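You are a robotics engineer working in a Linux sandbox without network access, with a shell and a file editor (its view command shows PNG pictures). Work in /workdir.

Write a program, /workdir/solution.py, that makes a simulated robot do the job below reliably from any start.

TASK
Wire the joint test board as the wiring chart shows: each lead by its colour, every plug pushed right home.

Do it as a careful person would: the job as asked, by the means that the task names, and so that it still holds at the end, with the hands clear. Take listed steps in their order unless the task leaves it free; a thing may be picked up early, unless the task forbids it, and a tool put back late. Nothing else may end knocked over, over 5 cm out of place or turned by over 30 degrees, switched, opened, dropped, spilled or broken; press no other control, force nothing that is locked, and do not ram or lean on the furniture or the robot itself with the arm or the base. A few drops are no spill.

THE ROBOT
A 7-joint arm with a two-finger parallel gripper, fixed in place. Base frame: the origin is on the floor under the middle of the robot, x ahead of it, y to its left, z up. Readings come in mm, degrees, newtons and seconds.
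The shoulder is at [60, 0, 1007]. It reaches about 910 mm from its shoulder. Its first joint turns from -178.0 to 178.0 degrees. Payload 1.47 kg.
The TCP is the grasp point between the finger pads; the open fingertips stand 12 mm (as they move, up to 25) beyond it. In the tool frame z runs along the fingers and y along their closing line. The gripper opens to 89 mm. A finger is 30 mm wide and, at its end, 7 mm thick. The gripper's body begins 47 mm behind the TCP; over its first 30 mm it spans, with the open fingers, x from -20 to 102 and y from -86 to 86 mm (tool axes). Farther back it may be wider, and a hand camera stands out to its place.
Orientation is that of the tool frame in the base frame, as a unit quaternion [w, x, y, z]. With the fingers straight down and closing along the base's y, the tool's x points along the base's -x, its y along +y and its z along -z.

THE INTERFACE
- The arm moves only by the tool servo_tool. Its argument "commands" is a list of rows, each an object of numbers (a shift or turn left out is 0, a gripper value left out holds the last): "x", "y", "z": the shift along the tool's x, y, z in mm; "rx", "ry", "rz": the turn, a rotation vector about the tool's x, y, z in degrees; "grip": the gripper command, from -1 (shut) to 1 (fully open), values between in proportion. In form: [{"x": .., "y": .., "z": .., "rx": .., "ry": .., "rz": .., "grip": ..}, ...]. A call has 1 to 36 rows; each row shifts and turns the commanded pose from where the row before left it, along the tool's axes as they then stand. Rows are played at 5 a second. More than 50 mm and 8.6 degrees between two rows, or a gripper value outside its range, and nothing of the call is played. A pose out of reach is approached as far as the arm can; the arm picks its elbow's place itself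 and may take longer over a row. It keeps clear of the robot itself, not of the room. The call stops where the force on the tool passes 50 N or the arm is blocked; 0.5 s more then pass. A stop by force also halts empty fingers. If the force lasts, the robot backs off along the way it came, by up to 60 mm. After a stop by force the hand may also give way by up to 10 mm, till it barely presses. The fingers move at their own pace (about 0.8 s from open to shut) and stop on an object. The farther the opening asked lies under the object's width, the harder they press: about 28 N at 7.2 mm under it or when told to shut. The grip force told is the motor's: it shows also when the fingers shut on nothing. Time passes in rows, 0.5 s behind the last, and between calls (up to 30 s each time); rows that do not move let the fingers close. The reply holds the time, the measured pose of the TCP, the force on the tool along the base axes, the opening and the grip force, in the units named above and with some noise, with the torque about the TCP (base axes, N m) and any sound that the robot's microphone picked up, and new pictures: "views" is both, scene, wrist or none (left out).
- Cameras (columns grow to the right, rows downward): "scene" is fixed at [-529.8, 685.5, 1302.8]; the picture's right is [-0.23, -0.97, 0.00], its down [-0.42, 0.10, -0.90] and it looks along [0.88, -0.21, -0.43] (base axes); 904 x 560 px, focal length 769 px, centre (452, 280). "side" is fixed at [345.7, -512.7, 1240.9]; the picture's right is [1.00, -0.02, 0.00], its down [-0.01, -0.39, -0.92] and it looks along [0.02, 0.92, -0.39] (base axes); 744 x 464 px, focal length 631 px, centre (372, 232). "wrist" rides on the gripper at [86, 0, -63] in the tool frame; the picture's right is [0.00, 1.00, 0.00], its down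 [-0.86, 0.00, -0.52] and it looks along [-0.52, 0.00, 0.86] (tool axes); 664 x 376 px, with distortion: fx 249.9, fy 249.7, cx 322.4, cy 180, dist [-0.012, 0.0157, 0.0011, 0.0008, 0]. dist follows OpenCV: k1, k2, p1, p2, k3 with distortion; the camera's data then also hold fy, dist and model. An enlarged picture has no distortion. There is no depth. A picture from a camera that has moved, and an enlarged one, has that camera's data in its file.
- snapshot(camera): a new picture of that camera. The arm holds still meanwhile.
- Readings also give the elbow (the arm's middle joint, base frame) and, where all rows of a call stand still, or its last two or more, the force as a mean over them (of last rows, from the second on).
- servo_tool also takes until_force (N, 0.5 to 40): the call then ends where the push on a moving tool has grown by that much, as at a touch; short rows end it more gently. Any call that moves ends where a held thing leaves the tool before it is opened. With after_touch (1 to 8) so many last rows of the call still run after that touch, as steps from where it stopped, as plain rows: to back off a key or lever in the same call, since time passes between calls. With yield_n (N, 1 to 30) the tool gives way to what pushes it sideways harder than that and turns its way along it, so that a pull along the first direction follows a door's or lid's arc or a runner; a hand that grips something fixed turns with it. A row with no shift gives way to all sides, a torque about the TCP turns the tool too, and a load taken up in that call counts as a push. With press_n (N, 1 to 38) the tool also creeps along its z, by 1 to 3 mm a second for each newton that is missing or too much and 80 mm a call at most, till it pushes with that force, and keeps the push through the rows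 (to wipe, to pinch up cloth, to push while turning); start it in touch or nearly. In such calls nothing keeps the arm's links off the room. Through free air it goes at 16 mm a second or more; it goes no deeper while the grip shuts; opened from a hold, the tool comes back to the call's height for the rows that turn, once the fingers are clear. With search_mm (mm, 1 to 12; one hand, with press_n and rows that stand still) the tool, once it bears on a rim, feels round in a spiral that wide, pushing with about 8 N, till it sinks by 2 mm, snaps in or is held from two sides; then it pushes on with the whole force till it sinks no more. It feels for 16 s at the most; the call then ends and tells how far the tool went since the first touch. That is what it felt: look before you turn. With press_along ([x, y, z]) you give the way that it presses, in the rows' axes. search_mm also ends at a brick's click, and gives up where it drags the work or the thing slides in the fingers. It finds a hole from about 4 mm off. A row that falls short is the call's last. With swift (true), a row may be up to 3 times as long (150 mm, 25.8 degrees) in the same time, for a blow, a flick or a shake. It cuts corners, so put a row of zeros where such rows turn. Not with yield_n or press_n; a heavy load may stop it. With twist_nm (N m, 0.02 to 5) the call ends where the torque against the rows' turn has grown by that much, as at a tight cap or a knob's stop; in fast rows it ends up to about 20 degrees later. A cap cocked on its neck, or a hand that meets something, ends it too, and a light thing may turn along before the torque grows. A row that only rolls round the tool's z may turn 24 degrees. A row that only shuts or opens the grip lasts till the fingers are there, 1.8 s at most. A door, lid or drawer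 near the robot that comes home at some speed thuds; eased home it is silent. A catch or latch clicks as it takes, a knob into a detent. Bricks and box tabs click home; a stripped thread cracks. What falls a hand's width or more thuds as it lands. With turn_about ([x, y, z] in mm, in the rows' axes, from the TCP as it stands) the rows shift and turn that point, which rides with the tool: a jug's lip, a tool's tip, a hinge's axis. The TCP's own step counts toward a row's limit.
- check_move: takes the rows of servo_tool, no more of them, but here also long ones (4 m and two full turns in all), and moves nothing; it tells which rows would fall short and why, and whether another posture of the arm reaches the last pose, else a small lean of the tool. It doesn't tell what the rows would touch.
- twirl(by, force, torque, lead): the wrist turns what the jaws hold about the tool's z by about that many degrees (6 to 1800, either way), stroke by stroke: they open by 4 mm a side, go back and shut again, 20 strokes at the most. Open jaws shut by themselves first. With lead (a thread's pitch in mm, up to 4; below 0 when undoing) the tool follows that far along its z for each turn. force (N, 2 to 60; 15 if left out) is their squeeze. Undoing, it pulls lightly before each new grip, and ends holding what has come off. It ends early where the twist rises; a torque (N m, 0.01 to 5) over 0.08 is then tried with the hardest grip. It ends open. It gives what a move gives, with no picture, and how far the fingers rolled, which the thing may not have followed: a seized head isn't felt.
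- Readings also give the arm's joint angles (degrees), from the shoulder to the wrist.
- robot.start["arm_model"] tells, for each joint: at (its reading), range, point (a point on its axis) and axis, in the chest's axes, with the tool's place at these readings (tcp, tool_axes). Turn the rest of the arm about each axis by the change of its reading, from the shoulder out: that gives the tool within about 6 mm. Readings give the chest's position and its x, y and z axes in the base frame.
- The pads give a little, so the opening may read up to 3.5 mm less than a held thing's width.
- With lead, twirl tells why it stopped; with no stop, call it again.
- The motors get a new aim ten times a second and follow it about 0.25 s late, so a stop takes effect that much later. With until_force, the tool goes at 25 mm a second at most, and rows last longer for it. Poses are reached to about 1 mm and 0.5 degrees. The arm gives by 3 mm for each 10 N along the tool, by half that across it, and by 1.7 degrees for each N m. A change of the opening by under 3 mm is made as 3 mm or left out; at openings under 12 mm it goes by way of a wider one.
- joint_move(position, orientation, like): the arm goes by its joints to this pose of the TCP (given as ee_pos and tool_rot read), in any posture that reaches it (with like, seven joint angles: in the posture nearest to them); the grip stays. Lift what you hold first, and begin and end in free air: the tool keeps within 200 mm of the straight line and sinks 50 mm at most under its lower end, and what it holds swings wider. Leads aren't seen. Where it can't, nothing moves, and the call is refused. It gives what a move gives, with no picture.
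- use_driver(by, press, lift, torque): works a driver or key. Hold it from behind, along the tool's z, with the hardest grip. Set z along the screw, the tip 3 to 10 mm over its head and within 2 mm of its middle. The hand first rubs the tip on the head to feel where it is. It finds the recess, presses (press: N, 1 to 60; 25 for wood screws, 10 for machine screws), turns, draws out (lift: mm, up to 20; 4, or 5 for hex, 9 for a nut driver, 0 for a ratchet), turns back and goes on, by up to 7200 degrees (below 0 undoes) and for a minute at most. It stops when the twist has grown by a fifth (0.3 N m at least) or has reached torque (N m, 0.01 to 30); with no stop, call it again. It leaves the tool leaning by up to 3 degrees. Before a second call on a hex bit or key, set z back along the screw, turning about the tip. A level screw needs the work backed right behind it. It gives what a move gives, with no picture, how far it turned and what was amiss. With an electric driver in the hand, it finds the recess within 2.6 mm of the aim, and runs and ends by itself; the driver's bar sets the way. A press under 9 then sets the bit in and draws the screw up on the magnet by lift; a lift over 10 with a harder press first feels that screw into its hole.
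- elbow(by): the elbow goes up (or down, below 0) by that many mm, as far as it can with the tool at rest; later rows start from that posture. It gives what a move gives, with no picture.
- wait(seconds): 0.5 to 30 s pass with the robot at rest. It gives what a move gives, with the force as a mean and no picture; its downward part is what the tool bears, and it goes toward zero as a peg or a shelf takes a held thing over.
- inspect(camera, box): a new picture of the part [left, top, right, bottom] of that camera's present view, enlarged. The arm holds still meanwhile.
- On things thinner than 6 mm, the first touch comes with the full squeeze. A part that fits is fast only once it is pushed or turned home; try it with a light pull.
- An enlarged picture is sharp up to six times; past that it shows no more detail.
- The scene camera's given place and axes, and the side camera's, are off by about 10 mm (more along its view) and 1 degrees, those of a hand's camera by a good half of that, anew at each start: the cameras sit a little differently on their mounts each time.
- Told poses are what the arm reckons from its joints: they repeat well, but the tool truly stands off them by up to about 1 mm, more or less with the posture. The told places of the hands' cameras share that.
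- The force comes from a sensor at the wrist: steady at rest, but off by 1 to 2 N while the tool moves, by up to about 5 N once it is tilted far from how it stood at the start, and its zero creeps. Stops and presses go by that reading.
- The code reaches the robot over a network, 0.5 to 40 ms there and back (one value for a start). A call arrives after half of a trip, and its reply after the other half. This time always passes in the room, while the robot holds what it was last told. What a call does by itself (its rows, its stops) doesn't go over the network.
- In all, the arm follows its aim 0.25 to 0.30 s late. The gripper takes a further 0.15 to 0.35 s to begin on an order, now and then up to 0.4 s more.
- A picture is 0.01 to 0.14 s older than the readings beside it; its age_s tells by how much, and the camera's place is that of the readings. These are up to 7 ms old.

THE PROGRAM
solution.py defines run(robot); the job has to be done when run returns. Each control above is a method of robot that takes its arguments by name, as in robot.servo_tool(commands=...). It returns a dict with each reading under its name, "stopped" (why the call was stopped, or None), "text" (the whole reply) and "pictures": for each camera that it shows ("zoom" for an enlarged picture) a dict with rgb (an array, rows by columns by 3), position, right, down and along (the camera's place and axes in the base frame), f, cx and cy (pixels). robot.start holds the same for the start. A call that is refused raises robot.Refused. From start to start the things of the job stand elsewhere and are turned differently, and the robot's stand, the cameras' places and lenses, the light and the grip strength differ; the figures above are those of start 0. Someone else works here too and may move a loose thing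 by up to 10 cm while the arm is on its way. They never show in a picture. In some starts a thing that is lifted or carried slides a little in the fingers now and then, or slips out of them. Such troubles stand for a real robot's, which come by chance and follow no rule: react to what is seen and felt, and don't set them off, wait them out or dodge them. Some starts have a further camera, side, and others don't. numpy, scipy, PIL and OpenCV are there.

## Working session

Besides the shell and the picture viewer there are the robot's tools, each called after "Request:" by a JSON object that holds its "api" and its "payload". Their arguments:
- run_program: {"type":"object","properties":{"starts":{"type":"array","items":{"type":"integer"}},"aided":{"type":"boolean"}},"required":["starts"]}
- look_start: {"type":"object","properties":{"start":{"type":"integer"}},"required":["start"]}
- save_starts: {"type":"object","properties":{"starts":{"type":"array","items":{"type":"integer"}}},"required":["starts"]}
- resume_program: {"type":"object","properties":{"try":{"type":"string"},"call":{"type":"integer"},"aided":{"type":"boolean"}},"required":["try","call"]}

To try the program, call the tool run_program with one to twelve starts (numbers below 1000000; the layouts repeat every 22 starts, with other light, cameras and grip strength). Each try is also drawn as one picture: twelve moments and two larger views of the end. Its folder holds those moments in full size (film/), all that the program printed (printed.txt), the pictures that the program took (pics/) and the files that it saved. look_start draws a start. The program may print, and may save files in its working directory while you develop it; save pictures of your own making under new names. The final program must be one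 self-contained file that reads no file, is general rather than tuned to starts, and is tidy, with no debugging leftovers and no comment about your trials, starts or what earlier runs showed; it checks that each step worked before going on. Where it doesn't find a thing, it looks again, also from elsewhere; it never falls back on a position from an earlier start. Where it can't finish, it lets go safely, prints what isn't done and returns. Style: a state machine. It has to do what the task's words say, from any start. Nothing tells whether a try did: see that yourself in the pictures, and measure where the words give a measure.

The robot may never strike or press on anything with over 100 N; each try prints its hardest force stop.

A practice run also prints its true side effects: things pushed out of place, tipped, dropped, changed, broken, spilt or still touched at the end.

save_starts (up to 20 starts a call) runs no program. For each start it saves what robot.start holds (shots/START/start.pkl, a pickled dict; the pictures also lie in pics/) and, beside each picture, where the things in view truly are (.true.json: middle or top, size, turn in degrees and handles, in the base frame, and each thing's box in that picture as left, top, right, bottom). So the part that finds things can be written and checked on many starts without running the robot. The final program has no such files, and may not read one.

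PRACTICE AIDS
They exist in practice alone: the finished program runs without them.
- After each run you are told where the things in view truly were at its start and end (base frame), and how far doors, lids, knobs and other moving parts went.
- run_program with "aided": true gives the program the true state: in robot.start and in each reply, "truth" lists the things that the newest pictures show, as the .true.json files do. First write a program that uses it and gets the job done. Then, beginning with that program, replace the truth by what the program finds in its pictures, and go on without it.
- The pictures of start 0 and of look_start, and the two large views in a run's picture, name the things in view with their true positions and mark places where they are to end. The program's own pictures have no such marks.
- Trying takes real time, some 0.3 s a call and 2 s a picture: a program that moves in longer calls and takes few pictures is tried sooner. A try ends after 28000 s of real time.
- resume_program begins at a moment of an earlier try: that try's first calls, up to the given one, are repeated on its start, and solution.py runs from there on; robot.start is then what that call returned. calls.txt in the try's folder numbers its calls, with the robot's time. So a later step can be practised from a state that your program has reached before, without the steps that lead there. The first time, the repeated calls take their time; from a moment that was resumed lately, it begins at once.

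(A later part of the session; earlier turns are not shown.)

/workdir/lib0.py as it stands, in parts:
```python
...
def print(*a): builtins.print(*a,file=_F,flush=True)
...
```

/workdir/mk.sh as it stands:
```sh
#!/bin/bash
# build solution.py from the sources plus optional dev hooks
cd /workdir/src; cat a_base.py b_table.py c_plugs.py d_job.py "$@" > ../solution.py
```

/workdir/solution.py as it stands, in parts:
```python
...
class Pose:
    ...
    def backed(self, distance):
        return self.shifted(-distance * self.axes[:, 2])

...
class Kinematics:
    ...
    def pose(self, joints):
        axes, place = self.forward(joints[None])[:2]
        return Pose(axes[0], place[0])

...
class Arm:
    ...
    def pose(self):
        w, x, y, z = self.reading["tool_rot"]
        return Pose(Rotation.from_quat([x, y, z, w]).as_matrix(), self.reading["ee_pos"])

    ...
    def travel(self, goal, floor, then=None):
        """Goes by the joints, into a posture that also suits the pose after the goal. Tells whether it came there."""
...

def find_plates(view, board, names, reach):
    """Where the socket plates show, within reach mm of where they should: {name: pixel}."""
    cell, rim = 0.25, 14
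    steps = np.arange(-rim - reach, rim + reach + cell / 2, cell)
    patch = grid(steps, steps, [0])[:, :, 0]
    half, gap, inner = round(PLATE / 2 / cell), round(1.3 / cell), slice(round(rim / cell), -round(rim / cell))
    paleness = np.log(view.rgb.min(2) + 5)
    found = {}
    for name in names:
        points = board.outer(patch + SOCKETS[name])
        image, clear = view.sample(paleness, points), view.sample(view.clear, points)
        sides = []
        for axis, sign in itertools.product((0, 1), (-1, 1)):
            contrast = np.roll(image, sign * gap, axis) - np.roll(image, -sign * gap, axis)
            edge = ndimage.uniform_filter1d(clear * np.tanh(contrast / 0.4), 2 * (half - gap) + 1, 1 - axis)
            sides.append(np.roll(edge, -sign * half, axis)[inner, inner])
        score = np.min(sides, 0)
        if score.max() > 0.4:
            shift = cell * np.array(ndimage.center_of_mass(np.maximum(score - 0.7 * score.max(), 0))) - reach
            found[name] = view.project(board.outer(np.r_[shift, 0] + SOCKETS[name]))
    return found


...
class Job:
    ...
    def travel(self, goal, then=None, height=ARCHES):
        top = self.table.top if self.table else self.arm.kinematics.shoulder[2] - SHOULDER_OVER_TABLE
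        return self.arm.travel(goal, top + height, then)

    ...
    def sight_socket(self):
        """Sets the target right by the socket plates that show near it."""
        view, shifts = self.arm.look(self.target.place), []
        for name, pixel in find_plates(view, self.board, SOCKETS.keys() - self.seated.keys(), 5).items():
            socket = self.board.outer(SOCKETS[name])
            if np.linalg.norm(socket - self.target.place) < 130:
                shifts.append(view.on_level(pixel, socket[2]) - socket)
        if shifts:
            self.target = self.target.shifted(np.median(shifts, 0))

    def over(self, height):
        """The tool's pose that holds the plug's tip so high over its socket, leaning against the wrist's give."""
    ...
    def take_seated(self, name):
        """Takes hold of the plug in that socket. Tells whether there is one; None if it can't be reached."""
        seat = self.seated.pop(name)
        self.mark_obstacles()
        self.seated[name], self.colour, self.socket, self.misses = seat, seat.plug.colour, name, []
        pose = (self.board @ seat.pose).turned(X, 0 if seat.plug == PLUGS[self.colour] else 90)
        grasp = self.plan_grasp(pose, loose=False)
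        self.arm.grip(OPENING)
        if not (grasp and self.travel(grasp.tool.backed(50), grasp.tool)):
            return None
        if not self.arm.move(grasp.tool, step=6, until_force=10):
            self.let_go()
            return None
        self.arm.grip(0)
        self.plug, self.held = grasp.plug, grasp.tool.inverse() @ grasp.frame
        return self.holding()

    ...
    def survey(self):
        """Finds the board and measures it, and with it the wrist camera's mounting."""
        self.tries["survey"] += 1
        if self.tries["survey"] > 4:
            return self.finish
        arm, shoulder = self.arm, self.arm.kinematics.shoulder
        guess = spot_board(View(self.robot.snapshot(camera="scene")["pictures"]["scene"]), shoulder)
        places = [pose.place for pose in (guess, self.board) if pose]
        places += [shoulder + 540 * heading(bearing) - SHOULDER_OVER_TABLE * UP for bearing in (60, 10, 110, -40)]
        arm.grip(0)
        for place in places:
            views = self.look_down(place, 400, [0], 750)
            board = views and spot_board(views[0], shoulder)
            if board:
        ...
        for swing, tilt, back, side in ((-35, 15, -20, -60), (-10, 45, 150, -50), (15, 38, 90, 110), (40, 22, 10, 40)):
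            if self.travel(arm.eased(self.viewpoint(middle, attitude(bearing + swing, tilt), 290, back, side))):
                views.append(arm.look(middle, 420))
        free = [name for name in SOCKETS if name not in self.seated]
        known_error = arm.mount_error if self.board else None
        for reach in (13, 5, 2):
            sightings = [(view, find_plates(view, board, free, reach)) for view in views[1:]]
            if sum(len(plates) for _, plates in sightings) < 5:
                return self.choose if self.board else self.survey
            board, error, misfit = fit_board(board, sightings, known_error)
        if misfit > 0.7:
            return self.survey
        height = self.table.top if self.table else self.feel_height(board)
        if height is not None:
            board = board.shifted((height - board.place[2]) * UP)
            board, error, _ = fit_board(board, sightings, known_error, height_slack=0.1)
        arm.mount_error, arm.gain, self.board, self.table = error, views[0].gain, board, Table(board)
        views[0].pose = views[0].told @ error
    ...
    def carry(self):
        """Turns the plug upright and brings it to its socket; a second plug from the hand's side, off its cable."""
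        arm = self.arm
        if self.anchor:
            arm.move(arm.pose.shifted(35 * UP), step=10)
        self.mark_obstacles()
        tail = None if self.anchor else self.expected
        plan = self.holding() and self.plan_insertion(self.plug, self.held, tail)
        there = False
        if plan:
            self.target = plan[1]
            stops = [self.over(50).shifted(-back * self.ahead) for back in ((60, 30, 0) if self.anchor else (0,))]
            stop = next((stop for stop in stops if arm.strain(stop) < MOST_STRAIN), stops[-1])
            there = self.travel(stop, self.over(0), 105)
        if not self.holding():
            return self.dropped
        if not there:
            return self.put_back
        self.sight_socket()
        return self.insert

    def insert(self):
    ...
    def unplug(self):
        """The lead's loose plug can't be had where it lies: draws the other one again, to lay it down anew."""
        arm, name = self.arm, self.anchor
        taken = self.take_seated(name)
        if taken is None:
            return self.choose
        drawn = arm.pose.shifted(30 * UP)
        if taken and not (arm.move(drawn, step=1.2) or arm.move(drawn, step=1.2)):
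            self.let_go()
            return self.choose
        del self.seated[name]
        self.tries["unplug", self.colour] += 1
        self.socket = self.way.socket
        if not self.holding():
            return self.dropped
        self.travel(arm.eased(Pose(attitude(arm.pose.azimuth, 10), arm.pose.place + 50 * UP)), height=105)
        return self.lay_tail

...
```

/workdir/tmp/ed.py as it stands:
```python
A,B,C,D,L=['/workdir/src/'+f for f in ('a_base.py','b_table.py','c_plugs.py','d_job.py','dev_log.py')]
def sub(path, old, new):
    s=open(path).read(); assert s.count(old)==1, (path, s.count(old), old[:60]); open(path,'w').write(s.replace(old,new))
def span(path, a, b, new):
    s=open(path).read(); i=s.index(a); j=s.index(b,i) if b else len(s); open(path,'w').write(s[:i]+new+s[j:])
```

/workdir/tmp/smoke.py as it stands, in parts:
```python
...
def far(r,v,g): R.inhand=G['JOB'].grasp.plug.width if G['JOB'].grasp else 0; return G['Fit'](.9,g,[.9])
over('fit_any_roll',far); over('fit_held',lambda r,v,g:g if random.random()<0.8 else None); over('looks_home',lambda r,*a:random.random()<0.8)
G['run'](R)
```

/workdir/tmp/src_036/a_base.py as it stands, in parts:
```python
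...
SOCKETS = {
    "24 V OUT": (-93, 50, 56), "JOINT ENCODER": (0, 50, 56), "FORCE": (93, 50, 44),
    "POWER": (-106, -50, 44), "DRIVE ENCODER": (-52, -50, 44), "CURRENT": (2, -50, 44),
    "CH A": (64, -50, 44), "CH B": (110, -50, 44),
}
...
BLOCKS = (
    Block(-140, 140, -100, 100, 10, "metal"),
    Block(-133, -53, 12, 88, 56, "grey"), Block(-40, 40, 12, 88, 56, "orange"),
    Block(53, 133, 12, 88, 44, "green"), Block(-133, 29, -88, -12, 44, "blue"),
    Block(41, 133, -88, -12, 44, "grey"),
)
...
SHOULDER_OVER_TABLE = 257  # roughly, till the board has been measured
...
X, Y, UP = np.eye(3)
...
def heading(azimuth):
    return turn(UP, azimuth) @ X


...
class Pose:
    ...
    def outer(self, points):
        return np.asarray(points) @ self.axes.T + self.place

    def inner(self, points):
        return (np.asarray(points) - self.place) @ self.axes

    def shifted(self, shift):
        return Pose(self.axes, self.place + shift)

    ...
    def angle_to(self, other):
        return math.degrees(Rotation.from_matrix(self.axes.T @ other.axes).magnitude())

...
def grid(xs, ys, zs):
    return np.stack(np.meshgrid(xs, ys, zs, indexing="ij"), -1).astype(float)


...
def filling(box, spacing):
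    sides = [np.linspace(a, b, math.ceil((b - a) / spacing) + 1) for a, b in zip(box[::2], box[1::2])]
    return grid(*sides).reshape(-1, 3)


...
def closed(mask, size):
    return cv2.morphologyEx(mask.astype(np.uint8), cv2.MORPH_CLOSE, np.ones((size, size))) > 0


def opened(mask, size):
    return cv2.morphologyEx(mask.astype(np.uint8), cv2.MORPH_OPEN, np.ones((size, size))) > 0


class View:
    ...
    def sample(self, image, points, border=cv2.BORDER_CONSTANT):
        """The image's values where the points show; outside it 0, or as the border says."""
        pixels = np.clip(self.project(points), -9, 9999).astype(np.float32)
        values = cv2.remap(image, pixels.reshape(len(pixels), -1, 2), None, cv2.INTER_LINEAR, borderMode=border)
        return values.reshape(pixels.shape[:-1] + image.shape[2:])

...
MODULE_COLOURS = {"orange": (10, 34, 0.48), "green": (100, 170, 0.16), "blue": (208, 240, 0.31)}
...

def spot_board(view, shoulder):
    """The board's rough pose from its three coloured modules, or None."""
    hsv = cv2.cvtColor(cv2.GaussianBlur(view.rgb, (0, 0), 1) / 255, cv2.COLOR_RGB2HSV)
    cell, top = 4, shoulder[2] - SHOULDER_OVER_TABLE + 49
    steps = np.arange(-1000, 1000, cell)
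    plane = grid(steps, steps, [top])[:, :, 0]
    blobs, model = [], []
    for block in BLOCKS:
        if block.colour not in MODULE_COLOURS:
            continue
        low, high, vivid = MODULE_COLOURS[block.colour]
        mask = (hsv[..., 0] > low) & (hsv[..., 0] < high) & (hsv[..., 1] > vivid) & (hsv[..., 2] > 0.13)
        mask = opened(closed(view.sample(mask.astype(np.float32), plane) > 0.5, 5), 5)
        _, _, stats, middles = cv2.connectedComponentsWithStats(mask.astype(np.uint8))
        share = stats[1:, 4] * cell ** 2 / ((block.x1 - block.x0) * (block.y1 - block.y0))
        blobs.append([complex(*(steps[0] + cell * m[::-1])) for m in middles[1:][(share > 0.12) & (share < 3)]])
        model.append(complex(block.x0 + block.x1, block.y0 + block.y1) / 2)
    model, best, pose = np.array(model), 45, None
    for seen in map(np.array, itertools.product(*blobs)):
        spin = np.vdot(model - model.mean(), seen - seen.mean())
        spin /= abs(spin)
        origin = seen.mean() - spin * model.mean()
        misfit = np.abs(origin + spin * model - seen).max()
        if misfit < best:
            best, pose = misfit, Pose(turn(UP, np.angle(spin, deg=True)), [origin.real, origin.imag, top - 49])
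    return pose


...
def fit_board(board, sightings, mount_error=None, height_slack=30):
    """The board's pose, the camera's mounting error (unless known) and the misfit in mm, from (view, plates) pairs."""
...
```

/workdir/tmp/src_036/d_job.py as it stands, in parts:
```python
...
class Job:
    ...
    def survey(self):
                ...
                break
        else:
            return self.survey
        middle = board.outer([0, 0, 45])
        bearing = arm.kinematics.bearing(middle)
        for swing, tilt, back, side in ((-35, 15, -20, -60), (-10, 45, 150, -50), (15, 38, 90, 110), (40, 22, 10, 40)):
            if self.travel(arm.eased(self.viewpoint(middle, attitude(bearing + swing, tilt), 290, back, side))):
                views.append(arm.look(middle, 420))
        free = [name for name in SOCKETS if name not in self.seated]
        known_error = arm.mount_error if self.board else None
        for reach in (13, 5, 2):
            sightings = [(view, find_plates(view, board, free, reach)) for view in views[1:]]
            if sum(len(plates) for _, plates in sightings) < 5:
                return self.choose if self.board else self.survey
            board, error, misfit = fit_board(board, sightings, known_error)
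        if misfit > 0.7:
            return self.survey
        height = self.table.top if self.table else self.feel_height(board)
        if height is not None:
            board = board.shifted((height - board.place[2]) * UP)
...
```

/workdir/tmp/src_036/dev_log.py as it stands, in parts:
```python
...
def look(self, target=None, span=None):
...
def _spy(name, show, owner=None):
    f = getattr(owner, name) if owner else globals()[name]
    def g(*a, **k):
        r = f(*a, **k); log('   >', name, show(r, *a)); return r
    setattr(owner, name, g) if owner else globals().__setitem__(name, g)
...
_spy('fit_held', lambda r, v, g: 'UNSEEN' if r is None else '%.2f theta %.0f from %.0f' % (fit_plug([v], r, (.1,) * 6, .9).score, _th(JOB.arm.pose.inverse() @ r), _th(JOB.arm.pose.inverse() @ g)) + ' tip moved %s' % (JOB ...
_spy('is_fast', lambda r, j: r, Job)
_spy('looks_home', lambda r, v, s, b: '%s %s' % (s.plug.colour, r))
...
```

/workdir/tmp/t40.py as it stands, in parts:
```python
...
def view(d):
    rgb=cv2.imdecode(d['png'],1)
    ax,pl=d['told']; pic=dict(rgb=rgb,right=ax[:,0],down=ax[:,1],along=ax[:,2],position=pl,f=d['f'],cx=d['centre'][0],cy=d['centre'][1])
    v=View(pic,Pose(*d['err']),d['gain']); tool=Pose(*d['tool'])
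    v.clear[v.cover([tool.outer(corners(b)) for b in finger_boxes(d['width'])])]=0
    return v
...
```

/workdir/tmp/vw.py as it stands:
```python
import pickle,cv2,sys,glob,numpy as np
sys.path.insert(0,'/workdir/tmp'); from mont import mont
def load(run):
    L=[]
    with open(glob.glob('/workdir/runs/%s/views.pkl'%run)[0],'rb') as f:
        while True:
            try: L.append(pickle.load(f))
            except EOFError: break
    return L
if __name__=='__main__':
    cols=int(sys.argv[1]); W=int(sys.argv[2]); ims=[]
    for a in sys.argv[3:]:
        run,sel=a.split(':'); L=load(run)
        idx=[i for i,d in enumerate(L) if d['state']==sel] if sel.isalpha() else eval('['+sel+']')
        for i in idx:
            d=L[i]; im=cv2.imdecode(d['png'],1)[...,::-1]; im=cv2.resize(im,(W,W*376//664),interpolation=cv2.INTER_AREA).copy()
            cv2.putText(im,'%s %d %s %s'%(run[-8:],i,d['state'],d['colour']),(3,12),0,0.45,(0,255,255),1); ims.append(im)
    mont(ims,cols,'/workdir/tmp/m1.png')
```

```bash
cd /workdir/tmp; cat > e63.py <<'EOF'
from ed import *
span(A,'def spot_board','    model, best, pose = ','''def module_masks(view):
    """Each coloured module, and a mask of the pixels that have its colour."""
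    hue, saturation, value = cv2.split(cv2.cvtColor(cv2.GaussianBlur(view.rgb, (0, 0), 1) / 255, cv2.COLOR_RGB2HSV))
    for block in BLOCKS:
        if block.colour in MODULE_COLOURS:
            low, high, vivid = MODULE_COLOURS[block.colour]
            yield block, ((hue > low) & (hue < high) & (saturation > vivid) & (value > 0.13)).astype(np.float32)


def spot_board(view, shoulder):
    """The board's rough pose from its three coloured modules, or None."""
    cell, top = 4, shoulder[2] - SHOULDER_OVER_TABLE + 49
    steps = np.arange(-1000, 1000, cell)
    plane = grid(steps, steps, [top])[:, :, 0]
    blobs, model = [], []
    for block, mask in module_masks(view):
        mask = opened(closed(view.sample(mask, plane) > 0.5, 5), 5)
        _, _, stats, middles = cv2.connectedComponentsWithStats(mask.astype(np.uint8))
        share = stats[1:, 4] * cell ** 2 / ((block.x1 - block.x0) * (block.y1 - block.y0))
        blobs.append([complex(*(steps[0] + cell * m[::-1])) for m in middles[1:][(share > 0.12) & (share < 3)]])
        model.append(complex(block.x0 + block.x1, block.y0 + block.y1) / 2)
''')
EOF
python3 e63.py; cat > t54.py <<'EOF'
from t40 import *
def scan(v,masks,board):
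    steps=np.arange(-104,105,8); shifts=grid(steps,steps,[0]).reshape(-1,1,3); m=0
    for block,mask in masks:
        top=board.outer(filling(block[:4]+(block.top,block.top),6)+shifts)
        m=m+(v.sample(mask*v.clear,top)-0.5*v.sample(v.clear,top)*W).sum(1)
    return m
out=[]; rng=np.random.default_rng(0)
for run in sorted(glob.glob('/workdir/runs/040_*')+glob.glob('/workdir/runs/039_*')+glob.glob('/workdir/runs/034_*')):
    run=os.path.basename(run)
    for d in load(run):
        if d['state'] not in('find','carry'): continue
        v=view(d); b=Pose(*d['board']); masks=list(module_masks(v)); row=[run,d['n'],d['state'],d['colour'],d['socket']]
        for W in (0,1):
            for dist in (0,12,25,50,95):
                m=scan(v,masks,b.shifted(dist*heading(rng.uniform(0,360)))); row.append((m[len(m)//2],m.max(),m.argmax()))
        out.append(row)
pickle.dump(out,open('moved.pkl','wb'))
EOF
time python3 t54.py; cat > t55.py <<'EOF'
import pickle,numpy as np
np.set_printoptions(precision=2,suppress=True,linewidth=200)
O=pickle.load(open('moved.pkl','rb'))
for st in('carry','find'):
  R=[o for o in O if o[2]==st]; A=np.array([o[5:] for o in R]); print(st,len(R))
  for W in(0,1):
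    a=A[:,W*5:W*5+5]; gain=a[...,1]-a[...,0]
    print(' W',W,'true: zero pct',np.percentile(a[:,0,0],[0,5,50,95]),'gain pct',np.percentile(gain[:,0],[50,95,99,100]))
    for k,dist in enumerate((12,25,50,95)): print('    ',dist,'gain pct',np.percentile(gain[:,k+1],[1,10,50,90]))
    for i in np.argsort(-gain[:,0])[:3]: print('    worst',R[i][:5],a[i,0,:2],divmod(int(a[i,0,2]),27))
EOF
python3 t55.py
```

```text
Still running in the background as job /tmp/bash_jobs.1000/e186f4180639 (pid 13408).
```

```bash
cat /tmp/bash_jobs.1000/e186f4180639/stdout /tmp/bash_jobs.1000/e186f4180639/stderr
```

```text
carry 302
 W 0 true: zero pct [120.36 153.27 393.71 488.71] gain pct [ 0.    8.62 13.07 29.27]
     12 gain pct [ 7.17 17.85 42.35 87.47]
     25 gain pct [ 29.94  50.47 110.41 162.69]
     50 gain pct [ 58.25  96.7  210.04 287.92]
     95 gain pct [127.14 151.18 347.86 448.77]
    worst ['040_start225', 29, 'carry', 'grey', 'DRIVE ENCODER'] [445.95 475.22] (13, 12)
    worst ['039_start142', 35, 'carry', 'yellow', 'CH A'] [313.41 331.44] (13, 12)
    worst ['040_start225', 41, 'carry', 'yellow', 'CURRENT'] [398.25 413.9 ] (13, 12)
 W 1 true: zero pct [-53.08  -1.05  38.8  104.17] gain pct [ 0.   20.66 28.09 36.37]
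     12 gain pct [ 0.   14.76 47.31 99.85]
     25 gain pct [ 18.83  49.08 109.35 177.49]
     50 gain pct [ 14.64  81.84 211.21 320.15]
     95 gain pct [ 25.55  92.58 320.17 466.46]
    worst ['040_start225', 29, 'carry', 'grey', 'DRIVE ENCODER'] [62.97 99.34] (13, 12)
    worst ['039_start142', 35, 'carry', 'yellow', 'CH A'] [40.1  75.59] (13, 12)
    worst ['034_start76', 34, 'carry', 'yellow', 'CH A'] [24.76 54.02] (13, 12)
find 632
 W 0 true: zero pct [  0.     0.    34.48 241.42] gain pct [ 0.   32.13 54.71 75.17]
     12 gain pct [ 0.    0.    7.67 51.51]
     25 gain pct [ 0.    0.   14.36 93.91]
     50 gain pct [  0.     0.    21.67 150.28]
     95 gain pct [  0.     0.    46.47 217.04]
    worst ['034_start100', 13, 'find', 'red', '24 V OUT'] [259.3  334.47] (14, 11)
    worst ['039_start144', 14, 'find', 'red', '24 V OUT'] [317.5  383.66] (13, 11)
    worst ['034_start91', 79, 'find', 'grey', 'DRIVE ENCODER'] [34.13 94.13] (15, 19)
 W 1 true: zero pct [-0.42  0.   14.72 78.12] gain pct [ 0.   12.36 23.05 37.47]
     12 gain pct [ 0.    0.    4.61 38.38]
     25 gain pct [ 0.    0.   15.91 71.11]
     50 gain pct [  0.     0.    23.85 136.28]
     95 gain pct [  0.     0.    38.64 254.48]
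    worst ['034_start100', 13, 'find', 'red', '24 V OUT'] [ 68.3  105.77] (13, 11)
    worst ['039_start144', 14, 'find', 'red', '24 V OUT'] [ 95.46 129.05] (13, 11)
    worst ['034_start70', 31, 'find', 'yellow', 'CH A'] [ 4.47 30.38] (16, 14)

real	11m10.835s
user	9m43.507s
sys	1m32.885s
```

```bash
cd /workdir/tmp; cat > e64.py <<'EOF'
from ed import *
sub(A,'''def find_plates(''','''def has_moved(view, board):
    """Whether a close view shows the coloured modules clearly off their places."""
    steps, cell = np.arange(-104, 105, 8), 6
    shifts = grid(steps, steps, [0]).reshape(-1, 1, 3)
    areas = 0  # for each shift, how much of the modules' tops then has the right colour
    for block, mask in module_masks(view):
        tops = board.outer(filling(block[:4] + (block.top, block.top), cell) + shifts)
        areas += cell ** 2 * view.sample(mask * view.clear, tops).sum(1)
    return areas.max() > areas[len(areas) // 2] + 1800


def find_plates(''')
sub(D,'''        """Sets the target right by the socket plates that show near it."""
''','''        """Sets the target right by the socket plates that show near it. Tells whether the board is still there."""
''')
sub(D,'''            self.target = self.target.shifted(np.median(shifts, 0))
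''','''            self.target = self.target.shifted(np.median(shifts, 0))
        return not has_moved(view, self.board)
''')
sub(D,'''        if not there:
            return self.put_back
        self.sight_socket()
        return self.insert
''','''        return self.insert if there and self.sight_socket() else self.put_back
''')
sub(D,'''        if not (grasp and self.travel(grasp.tool.backed(50), grasp.tool)):
            return None
''','''        there = grasp and self.travel(grasp.tool.backed(50), grasp.tool)
        if not there or has_moved(self.arm.look(pose.place), self.board):
            return None
''')
sub(D,'''        if taken is None:
            return self.choose
''','''        if taken is None:
            return self.survey
''')
sub(D,'''        if self.tries["survey"] > 4:
            return self.finish
''','''        if self.tries["survey"] > 4:
            return self.choose if self.board else self.finish
''')
sub(D,'''                return self.choose if self.board else self.survey
''','''                return self.choose if self.board else self.survey
''')
sub(L,'''_spy('is_fast',''','''_spy('has_moved', lambda r, *a: r)
_spy('is_fast',''')
EOF
python3 e64.py; sed -i "s/over('fit_any_roll',far);/over('has_moved',lambda r,*a:random.random()<0.05); over('fit_any_roll',far);/" smoke.py; cd ..; ./mk.sh; awk 'length>120{print FILENAME": "FNR}' solution.py; ./mk.sh dev_log.py; (cd tmp; SEED=1 N=1 python3 smoke.py; SEED=3 N=4 python3 smoke.py); cd tmp;  python3 sm.py 041_start10 900 1800 | cut -c1-260
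```

```text
t 675.6000000000004 survey:None@27 dropped:grey@172 put_back:yellow@373 survey:yellow@391 put_back:blue@576 survey:blue@594
t 1098.800000000053 survey:None@29 put_back:red@163 survey:red@180 put_back:red@233 survey:red@249 dropped:grey@317 dropped:grey@417 put_back:blue@678 survey:blue@696 dropped:blue@732 dropped:blue@891 unplug:blue@926 dropped:blue@929
== 041_start10
1014 blu FORC F[0.91 [208,5,20]L26;0.62 [38,-12,53]L79] +3 +4 (c3 th28 d6.0 w14.0) S:[0. 0. 0.] sw60 H0.97/26 nosnap nosnap S:[0. 0. 0.] sw60 H0.97/26 nosnap nosnap S:[0. 0. 0.] sw60 H0.97/26 nosnap nosnap S:[0. 0. 0.] sw60 H0.97/25 nosnap nosnap PUT_BACK SURV
1244 blu FORC F[0.91 [208,3,22]L29] +3 +4 (c6 th28 d6.0 w14.5) S:[0. 0. 0.] sw60 H0.94/24 nosnap nosnap S:[0. 0. 0.] sw60 H0.97/20 nosnap nosnap S:[0. 0. 0.] sw60 H0.97/20 nosnap nosnap S:[0. 0. 0.] sw60 H0.96/18 nosnap nosnap PUT_BACK SURVEY
1476 blu FORC UNPLUG DROPPED
1495 blu CHB F[0.91 [210,3,21]L28;0.80 [41,-9,55]L86] +3 +4 (c24 th34 d-1.5 w14.0) spot[270,-50] <pop> land(307,-80,22)t58 S:[ 0. -0. 0.] sw15 H0.95/36 nosnap nosnap land(298,-78,15)t90 S:[ 0. -0. 0.] sw-15 H0.95/35 nosnap nosnap land(309,-100,15)t90 REF S:[ 0
1771 blu CHB F[0.96 [475,-145,16]L0;0.95 [394,-173,16]L-3] +3 +4 (c8 th28 d0.0 w14.0) spot[267,-83] land(282,-146,20)t64 S:[ 0.4 -0.3 -0. ] sw-15 H0.96/28 SNAP
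```

```bash
cd /workdir/tmp; cat > t56.py <<'EOF'
from t40 import *
np.set_printoptions(precision=2)
for run in ['041_start10','041_start8','039_start148','036_start2','036_start14','036_start9','041_start3']:
    L=load(run); true=Pose(*[d for d in L if d['state']=='map_table'][0]['board']); groups=[]
    for d in L:
        if d['state']=='survey' and d['board'] is not None:
            if d['span']==750: groups.append([])
            groups[-1].append(d)
    for g in groups[:4]:
        vs=[view(d) for d in g]; err=Pose(*g[0]['err']); out=[]
        for names in (list(SOCKETS),[n for n in SOCKETS if n not in g[0]['seated']]):
            b=spot_board(vs[0],np.array([60,0,true.place[2]+257]))
            if not b: out.append('nospot'); continue
            for reach in (13,5,2):
                S=[(v,find_plates(v,b,names,reach)) for v in vs[1:]]; n=sum(len(p) for _,p in S)
                if n<5: break
                b,_,mis=fit_board(b,S,err)
            if n>=5: b,_,_=fit_board(b.shifted((true.place[2]-b.place[2])*UP),S,err,0.1)
            out.append('n%d'%n if n<5 else 'n%d mis%.2f %s %.2f'%(n,mis,true.inner(b.place)[:2],b.angle_to(true)))
        print(run,len(g[0]['seated']),out)
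EOF
python3 t56.py
```

```text
041_start10 0 ['n30 mis0.19 [-0.02 -0.16] 0.01', 'n30 mis0.19 [-0.02 -0.16] 0.01']
041_start10 7 ['n6 mis0.29 [-0.16 -0.68] 0.24', 'n3']
041_start10 7 ['n5 mis0.08 [-0.6  -0.13] 0.10', 'n3']
041_start10 7 ['n5 mis0.21 [-0.37 -0.44] 0.07', 'n3']
041_start8 0 ['n31 mis0.16 [-0.18 -0.04] 0.05', 'n31 mis0.16 [-0.18 -0.04] 0.05']
041_start8 4 ['n19 mis0.20 [-0.31  0.03] 0.08', 'n12 mis0.15 [-0.42  0.  ] 0.10']
041_start8 4 ['n20 mis0.22 [-0.23  0.13] 0.12', 'n13 mis0.19 [-0.38  0.08] 0.14']
041_start8 4 ['n19 mis0.14 [-0.09 -0.04] 0.03', 'n13 mis0.15 [-0.24 -0.09] 0.08']
039_start148 7 ['n8 mis0.15 [ 0.03 -0.47] 0.30', 'n4']
036_start2 1 ['n27 mis0.20 [-0.08 -0.11] 0.02', 'n27 mis0.20 [-0.08 -0.11] 0.02']
036_start2 3 ['n23 mis0.15 [0.12 0.02] 0.00', 'n19 mis0.15 [ 0.14 -0.03] 0.01']
036_start2 5 ['n14 mis0.18 [-0.13 -0.23] 0.01', 'n11 mis0.15 [-0.19 -0.34] 0.08']
036_start2 7 ['n7 mis0.10 [-0.41 -0.12] 0.14', 'n4']
036_start14 6 ['n12 mis0.30 [-0.01 -0.07] 0.00', 'n7 mis0.10 [-0.05 -1.09] 0.48']
036_start9 3 ['n22 mis0.22 [ 0.04 -0.22] 0.00', 'n19 mis0.18 [ 0.08 -0.24] 0.01']
041_start3 0 ['n30 mis0.18 [-0.04  0.15] 0.02', 'n30 mis0.18 [-0.04  0.15] 0.02']
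041_start3 5 ['n12 mis0.17 [-0.09  0.01] 0.02', 'n10 mis0.16 [-0.08 -0.09] 0.02']
```

```bash
cd /workdir/tmp; cat > e65.py <<'EOF'
from ed import *
sub(D,'''        free = [name for name in SOCKETS if name not in self.seated]
''','')
sub(D,'find_plates(view, board, free, reach)','find_plates(view, board, SOCKETS, reach)')
EOF
python3 e65.py; cd ..; ./mk.sh dev_log.py; (cd tmp; SEED=1 N=1 python3 smoke.py); ./mk.sh dev_log.py dev_fault.py
```

```text
t 644.6000000000026 survey:None@27 dropped:grey@172 put_back:yellow@373 survey:yellow@391 put_back:blue@582 survey:blue@601
```

Request:
{"api": "run_program", "payload": {"starts": [3,8,10], "aided": true}}

```text
start 3: the program ran to its end; ended at 1728 s after 926 calls; force stops 0; side effects: none; picture: runs/042_start3/film.png
truly, at the start (base frame, mm): red lead middle [619.0, 275.0, 761.0]; red plug middle [530.0, 233.0, 765.0], turned -51.0 degrees; red plug middle [560.0, 196.0, 765.0], turned -51.0 degrees; grey lead middle [501.0, 421.0, 761.0]; grey plug middle [410.0, 378.0, 765.0], turned -51.0 degrees; grey plug middle [440.0, 340.0, 765.0], turned -51.0 degrees; yellow lead middle [560.0, 347.0, 761.0]; yellow plug middle [469.0, 304.0, 765.0], turned -51.0 degrees; yellow plug middle [499.0, 267.0, 765.0], turned -51.0 degrees; blue lead middle [679.0, 202.0, 761.0]; blue plug middle [587.0, 159.0, 765.0], turned -51.0 degrees; blue plug middle [617.0, 121.0, 765.0], turned -51.0 degrees; kitting board middle [566.0, 292.0, 754.0], turned -51.0 degrees
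truly, at the end (base frame, mm): red lead middle [162.0, 673.0, 848.0]; red plug middle [153.0, 610.0, 807.0], turned 44.0 degrees; red plug middle [230.0, 673.0, 819.0], turned 94.0 degrees; grey lead middle [263.0, 578.0, 898.0]; grey plug middle [297.0, 608.0, 817.0], turned -45.0 degrees; grey plug middle [191.0, 572.0, 805.0], turned -45.0 degrees; yellow lead middle [274.0, 528.0, 890.0]; yellow plug middle [275.0, 491.0, 805.0], turned -58.0 degrees; yellow plug middle [230.0, 535.0, 805.0], turned -44.0 degrees; blue lead middle [321.0, 528.0, 889.0]; blue plug middle [308.0, 459.0, 805.0], turned -58.0 degrees; blue plug middle [365.0, 543.0, 805.0], turned 108.0 degrees; joint test board middle [263.0, 572.0, 777.0], turned -44.0 degrees; kitting board middle [565.0, 291.0, 754.0], turned -51.0 degrees
truly, parts that move: test lamp switch turns from -7 (shut) to 7 (open) degrees: 7 at the start, 7 to 7 on the way, 7 at the end; tracker power switch turns from -7 (shut) to 7 (open) degrees: -7 at the start, -7 to -7 on the way, -7 at the end; log key slides from 0 (shut) to 5 (open) mm: -0 at the start, -0 to -0 on the way, -0 at the end
t 1727.7 survey:None@35 put_back:red@122 survey:red@146 pick:grey@375 pick:grey@407 pick:grey@486 pick:grey@538 pick:grey@601 pick:grey@641 pick:grey@705 dropped:grey@741 pick:grey@784 pick:grey@837 pick:grey@955 pick:grey@986 pick:grey@1055 unplug:grey@1196 put_back:yellow@1456 survey:yellow@1479

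start 8: the program ran to its end; ended at 832 s after 457 calls; force stops 0; side effects: none; picture: runs/042_start8/film.png
truly, at the start (base frame, mm): red lead middle [626.0, 329.0, 761.0]; red plug middle [546.0, 271.0, 765.0], turned -40.0 degrees; red plug middle [583.0, 240.0, 765.0], turned -40.0 degrees; grey lead middle [482.0, 450.0, 761.0]; grey plug middle [401.0, 390.0, 765.0], turned -40.0 degrees; grey plug middle [437.0, 359.0, 765.0], turned -40.0 degrees; yellow lead middle [554.0, 389.0, 761.0]; yellow plug middle [473.0, 330.0, 765.0], turned -40.0 degrees; yellow plug middle [509.0, 299.0, 765.0], turned -40.0 degrees; blue lead middle [698.0, 270.0, 761.0]; blue plug middle [617.0, 209.0, 765.0], turned -40.0 degrees; blue plug middle [654.0, 179.0, 765.0], turned -40.0 degrees
truly, at the end (base frame, mm): red lead middle [194.0, 665.0, 900.0]; red plug middle [169.0, 607.0, 807.0], turned -42.0 degrees; red plug middle [230.0, 687.0, 819.0], turned 16.0 degrees; grey lead middle [271.0, 603.0, 830.0]; grey plug middle [216.0, 580.0, 805.0], turned -30.0 degrees; grey plug middle [310.0, 641.0, 817.0], turned -30.0 degrees; yellow lead middle [313.0, 559.0, 887.0]; yellow plug middle [317.0, 522.0, 805.0], turned -60.0 degrees; yellow plug middle [263.0, 553.0, 805.0], turned -45.0 degrees; blue lead middle [366.0, 561.0, 897.0]; blue plug middle [357.0, 499.0, 805.0], turned -45.0 degrees; blue plug middle [392.0, 595.0, 805.0], turned 122.0 degrees; joint test board middle [286.0, 598.0, 777.0], turned -30.0 degrees
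truly, parts that move: test lamp switch turns from -7 (shut) to 7 (open) degrees: 7 at the start, 7 to 7 on the way, 7 at the end; tracker power switch turns from -7 (shut) to 7 (open) degrees: -7 at the start, -7 to -7 on the way, -7 at the end
t 831.6 survey:None@33 pick:red@165 unplug:red@185 survey:red@209 put_back:yellow@490 survey:yellow@511 pick:yellow@627

start 10: the program ran to its end; ended at 950 s after 486 calls; force stops 0; side effects: none; picture: runs/042_start10/film.png
truly, at the start (base frame, mm): red lead middle [607.0, 254.0, 761.0]; red plug middle [525.0, 200.0, 765.0], turned -43.0 degrees; red plug middle [560.0, 168.0, 765.0], turned -43.0 degrees; grey lead middle [470.0, 382.0, 761.0]; grey plug middle [386.0, 326.0, 765.0], turned -43.0 degrees; grey plug middle [421.0, 294.0, 765.0], turned -43.0 degrees; yellow lead middle [538.0, 318.0, 761.0]; yellow plug middle [454.0, 262.0, 765.0], turned -43.0 degrees; yellow plug middle [490.0, 230.0, 765.0], turned -43.0 degrees; blue lead middle [677.0, 191.0, 761.0]; blue plug middle [593.0, 135.0, 765.0], turned -43.0 degrees; blue plug middle [628.0, 102.0, 765.0], turned -43.0 degrees; joint test board middle [311.0, 545.0, 777.0], turned -39.0 degrees
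truly, at the end (base frame, mm): red lead middle [202.0, 633.0, 843.0]; red plug middle [198.0, 573.0, 807.0], turned 35.0 degrees; red plug middle [270.0, 642.0, 819.0], turned 96.0 degrees; grey lead middle [293.0, 556.0, 830.0]; grey plug middle [239.0, 538.0, 806.0], turned -38.0 degrees; grey plug middle [342.0, 584.0, 817.0], turned -40.0 degrees; yellow lead middle [326.0, 489.0, 893.0]; yellow plug middle [330.0, 465.0, 805.0], turned -68.0 degrees; yellow plug middle [282.0, 504.0, 805.0], turned -68.0 degrees; blue lead middle [370.0, 510.0, 885.0]; blue plug middle [366.0, 436.0, 805.0], turned -53.0 degrees; blue plug middle [415.0, 525.0, 805.0], turned 112.0 degrees; joint test board middle [311.0, 545.0, 777.0], turned -39.0 degrees
truly, parts that move: test lamp switch turns from -7 (shut) to 7 (open) degrees: 7 at the start, 7 to 7 on the way, 7 at the end; tracker power switch turns from -7 (shut) to 7 (open) degrees: -7 at the start, -7 to -7 on the way, -7 at the end; log key slides from 0 (shut) to 5 (open) mm: -0 at the start, -0 to -0 on the way, -0 at the end
t 950.1 survey:None@33 put_back:red@242 survey:red@264 pick:yellow@662 put_back:blue@853 survey:blue@876
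```

```bash
cd /workdir/tmp; python3 sm.py 042_start3 100 1300 | cut -c1-230; python3 - <<'EOF'
from vw import load
L=load('042_start3'); print([(d['n'],d['state'][0],int(d['time'])) for d in L if d['colour']=='grey'][:26])
EOF
```

```text
== 042_start3
157 red POWE F[1.00 [431,-63,18]L-4;0.80 [209,-109,7]L3] +3 +4 (c18 th16 d1.5 w14.0) spot[30,-135] land(-17,-144,11)t70 S:[-0.3 -0.3 -0. ] sw0 H0.93/13 SNAP
239 red 24 F[0.94 [-48,-119,12]L31] +3 +4 (c24 th28 d-0.0 w14.0) S:[-0.6 -0.5 -0. ] sw45 H0.94/22 SNAP
295 gre JOIN F[0.86 [286,-54,17]L-4;0.79 [303,-47,17]L-7] F[0.87 [286,-53,16]L-0;0.87 [303,-47,17]L-3] F[] F[0.84 [285,-54,17]L-1;0.76 [302,-48,16]L-7] F[0.69 [303,-47,17]L-1;0.70 [285,-53,16]L-19] +3 +4 (c4 th28 d1.5 w32.4)
375 gre JOIN F[0.90 [286,-56,18]L-4;0.87 [303,-48,18]L-2] LOST(c10 th28 d6.0)
407 gre JOIN F[0.88 [286,-56,17]L-1;0.88 [303,-47,16]L-2] F[0.85 [285,-57,16]L-3;0.79 [303,-48,16]L-4] F[0.88 [286,-56,15]L0;0.85 [304,-47,15]L-1] F[] F[0.86 [286,-56,18]L-2;0.76 [303,-48,15]L0] LOST(None)
486 gre JOIN F[0.91 [286,-56,18]L-4;0.87 [303,-47,18]L-5] F[0.86 [285,-57,16]L-3;0.81 [303,-48,18]L-8] F[0.89 [286,-56,16]L0;0.88 [303,-47,17]L-3] LOST(c56 th20 d-3.0)
538 gre JOIN F[0.88 [286,-56,17]L-3;0.88 [303,-47,17]L-4] F[0.86 [286,-56,17]L-3;0.80 [303,-48,17]L-6] F[0.88 [286,-56,16]L1;0.84 [304,-47,15]L-1] F[0.75 [285,-56,18]L4] +3 +4 (c4 th28 d1.5 w32.0)
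601 gre JOIN F[0.91 [286,-56,18]L-4;0.87 [303,-48,18]L-4] F[0.86 [285,-57,17]L-3;0.79 [303,-49,17]L-6] LOST(c53 th28 d-3.0)
641 gre JOIN F[0.89 [286,-56,18]L-4;0.87 [303,-48,18]L-4] F[0.88 [285,-57,17]L-4;0.79 [303,-49,17]L-6] F[0.89 [286,-56,16]L1;0.88 [303,-48,17]L-4] F[0.77 [284,-56,19]L4] +3 +4 (c11 th20 d3.0 w32.0)
705 gre JOIN F[0.91 [286,-56,18]L-4;0.88 [303,-49,18]L-4] +3 +4 (c14 th34 d-0.0 w16.4) spot[218,19] DROPPED
741 gre JOIN F[0.96 [286,-62,17]L-5;0.90 [310,-55,19]L-7] F[0.81 [310,-55,17]L-0;0.87 [286,-62,17]L-4] LOST(c15 th28 d6.0)
784 gre JOIN F[0.93 [286,-62,16]L-0;0.89 [310,-55,17]L-1] F[0.81 [310,-55,17]L0;0.86 [286,-62,17]L-4] F[0.94 [286,-61,16]L1;0.90 [310,-54,16]L2] LOST(c13 th28 d-1.5)
837 gre JOIN F[0.96 [286,-62,19]L-4;0.91 [309,-55,19]L-7] F[0.80 [310,-56,16]L1;0.86 [286,-62,17]L-4] F[0.93 [286,-61,16]L1;0.87 [310,-54,16]L-2] F[0.62 [284,-59,16]L-28] F[0.78 [309,-55,15]L4;0.86 [286,-62,18]L-4] F[0.68 [286,-59
912 gre JOIN F[0.81 [310,-55,17]L1;0.87 [286,-62,17]L-4] F[0.93 [286,-61,15]L1;0.91 [310,-54,16]L1] LOST(c30 th28 d-3.0)
955 gre JOIN F[0.97 [286,-62,18]L-5;0.90 [309,-55,19]L-7] LOST(None)
986 gre JOIN F[0.95 [286,-62,18]L-5;0.90 [309,-55,19]L-6] F[0.81 [311,-55,16]L0;0.89 [286,-62,17]L-6] F[0.93 [286,-62,16]L1;0.90 [310,-54,16]L2] F[0.84 [285,-62,18]L4] +3 +4 (c4 th28 d1.5 w32.0)
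1055 gre JOIN F[0.96 [286,-62,18]L-4;0.88 [313,-54,18]L-5] +3 +4 (c36 th28 d-3.0 w16.7) spot[211,-11] land(173,-45,14)t72 S:[ 1. -0.9 -0. ] sw0 H0.93/27 nosnap SNAP
1154 gre DRIV F[0.86 [152,66,15]L27] UNPLUG <pop> spot[220,50] land(189,18,15)t69 S:[-0.8 -0.6 -0. ] sw0 H0.83/26 SNAP
1248 gre DRIV F[] F[0.82 [159,33,17]L32;0.58 [1,48,61]L-27] +3 +4 (c24 th34 d0.0 w16.0) S:[-0.1 -0.4 -0. ] sw0 H0.86/30 SNAP
[(31, 'f', 303), (32, 'f', 307), (33, 'f', 315), (34, 'f', 318), (35, 'f', 327), (36, 'f', 330), (37, 'f', 338), (38, 'f', 341), (39, 'f', 348), (40, 'f', 351), (41, 'p', 367), (42, 'p', 369), (43, 'f', 380), (44, 'f', 383), (45, 'p', 404), (46, 'f', 414), (47, 'f', 417), (48, 'f', 425), (49, 'f', 428), (50, 'f', 436), (51, 'f', 439), (52, 'f', 448), (53, 'f', 452), (54, 'f', 460), (55, 'f', 464), (56, 'p', 480)]
```

```bash
cd /workdir; rm -rf tmp/src_042; cp -r src tmp/src_042; ./mk.sh; wc -l solution.py; awk 'length>120{print "long: "FNR}' solution.py; grep -n -E 'truth|open\(|pickle|DEV|log\(|print\(|start [0-9]|trial|TODO' solution.py; python3 - <<'EOF'
import ast,re
src=open('/workdir/solution.py').read(); t=ast.parse(src)
names=set()
for n in ast.walk(t):
    if isinstance(n,(ast.FunctionDef,ast.ClassDef)): names.add(n.name)
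    if isinstance(n,ast.Name) and isinstance(n.ctx,ast.Store): names.add(n.id)
    if isinstance(n,ast.Attribute) and isinstance(n.ctx,ast.Store): names.add(n.attr)
    if isinstance(n,ast.alias): names.add((n.asname or n.name).split('.')[0])
    if isinstance(n,ast.arg): names.add(n.arg)
loads={n.id for n in ast.walk(t) if isinstance(n,ast.Name) and isinstance(n.ctx,ast.Load)}|{n.attr for n in ast.walk(t) if isinstance(n,ast.Attribute) and isinstance(n.ctx,ast.Load)}
print('unused:',sorted(names-loads))
for f in ast.walk(t):
    if isinstance(f,ast.FunctionDef):
        st={n.id for n in ast.walk(f) if isinstance(n,ast.Name) and isinstance(n.ctx,ast.Store)}|{a.arg for a in f.args.args}
        ld={n.id for n in ast.walk(f) if isinstance(n,ast.Name) and isinstance(n.ctx,ast.Load)}
        u=st-ld-{'_','self'}
        if u: print(f.name,u)
import builtins
print('undefined:',sorted({n.id for n in ast.walk(t) if isinstance(n,ast.Name)}-names-set(dir(builtins))-{'refusal'}))
EOF
```

```text
1403 solution.py
511:    paleness = np.log(view.rgb.min(2) + 5)
644:            tint = cv2.GaussianBlur(np.log(rgb[..., 2] / rgb[..., 0]), (0, 0), 0.8).clip(-0.1, 0.25)
692:        return np.median(np.abs(np.diff(np.log(self.view.sample(self.view.rgb, pose.outer(lines)).sum(-1) + 10))))
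895:            print(f"The robot refused an order: {refusal}")
1399:                print(f"Not done: no {colour} plug is home in {name}.")
unused: ['_', '__init__', '__matmul__']
undefined: []
```

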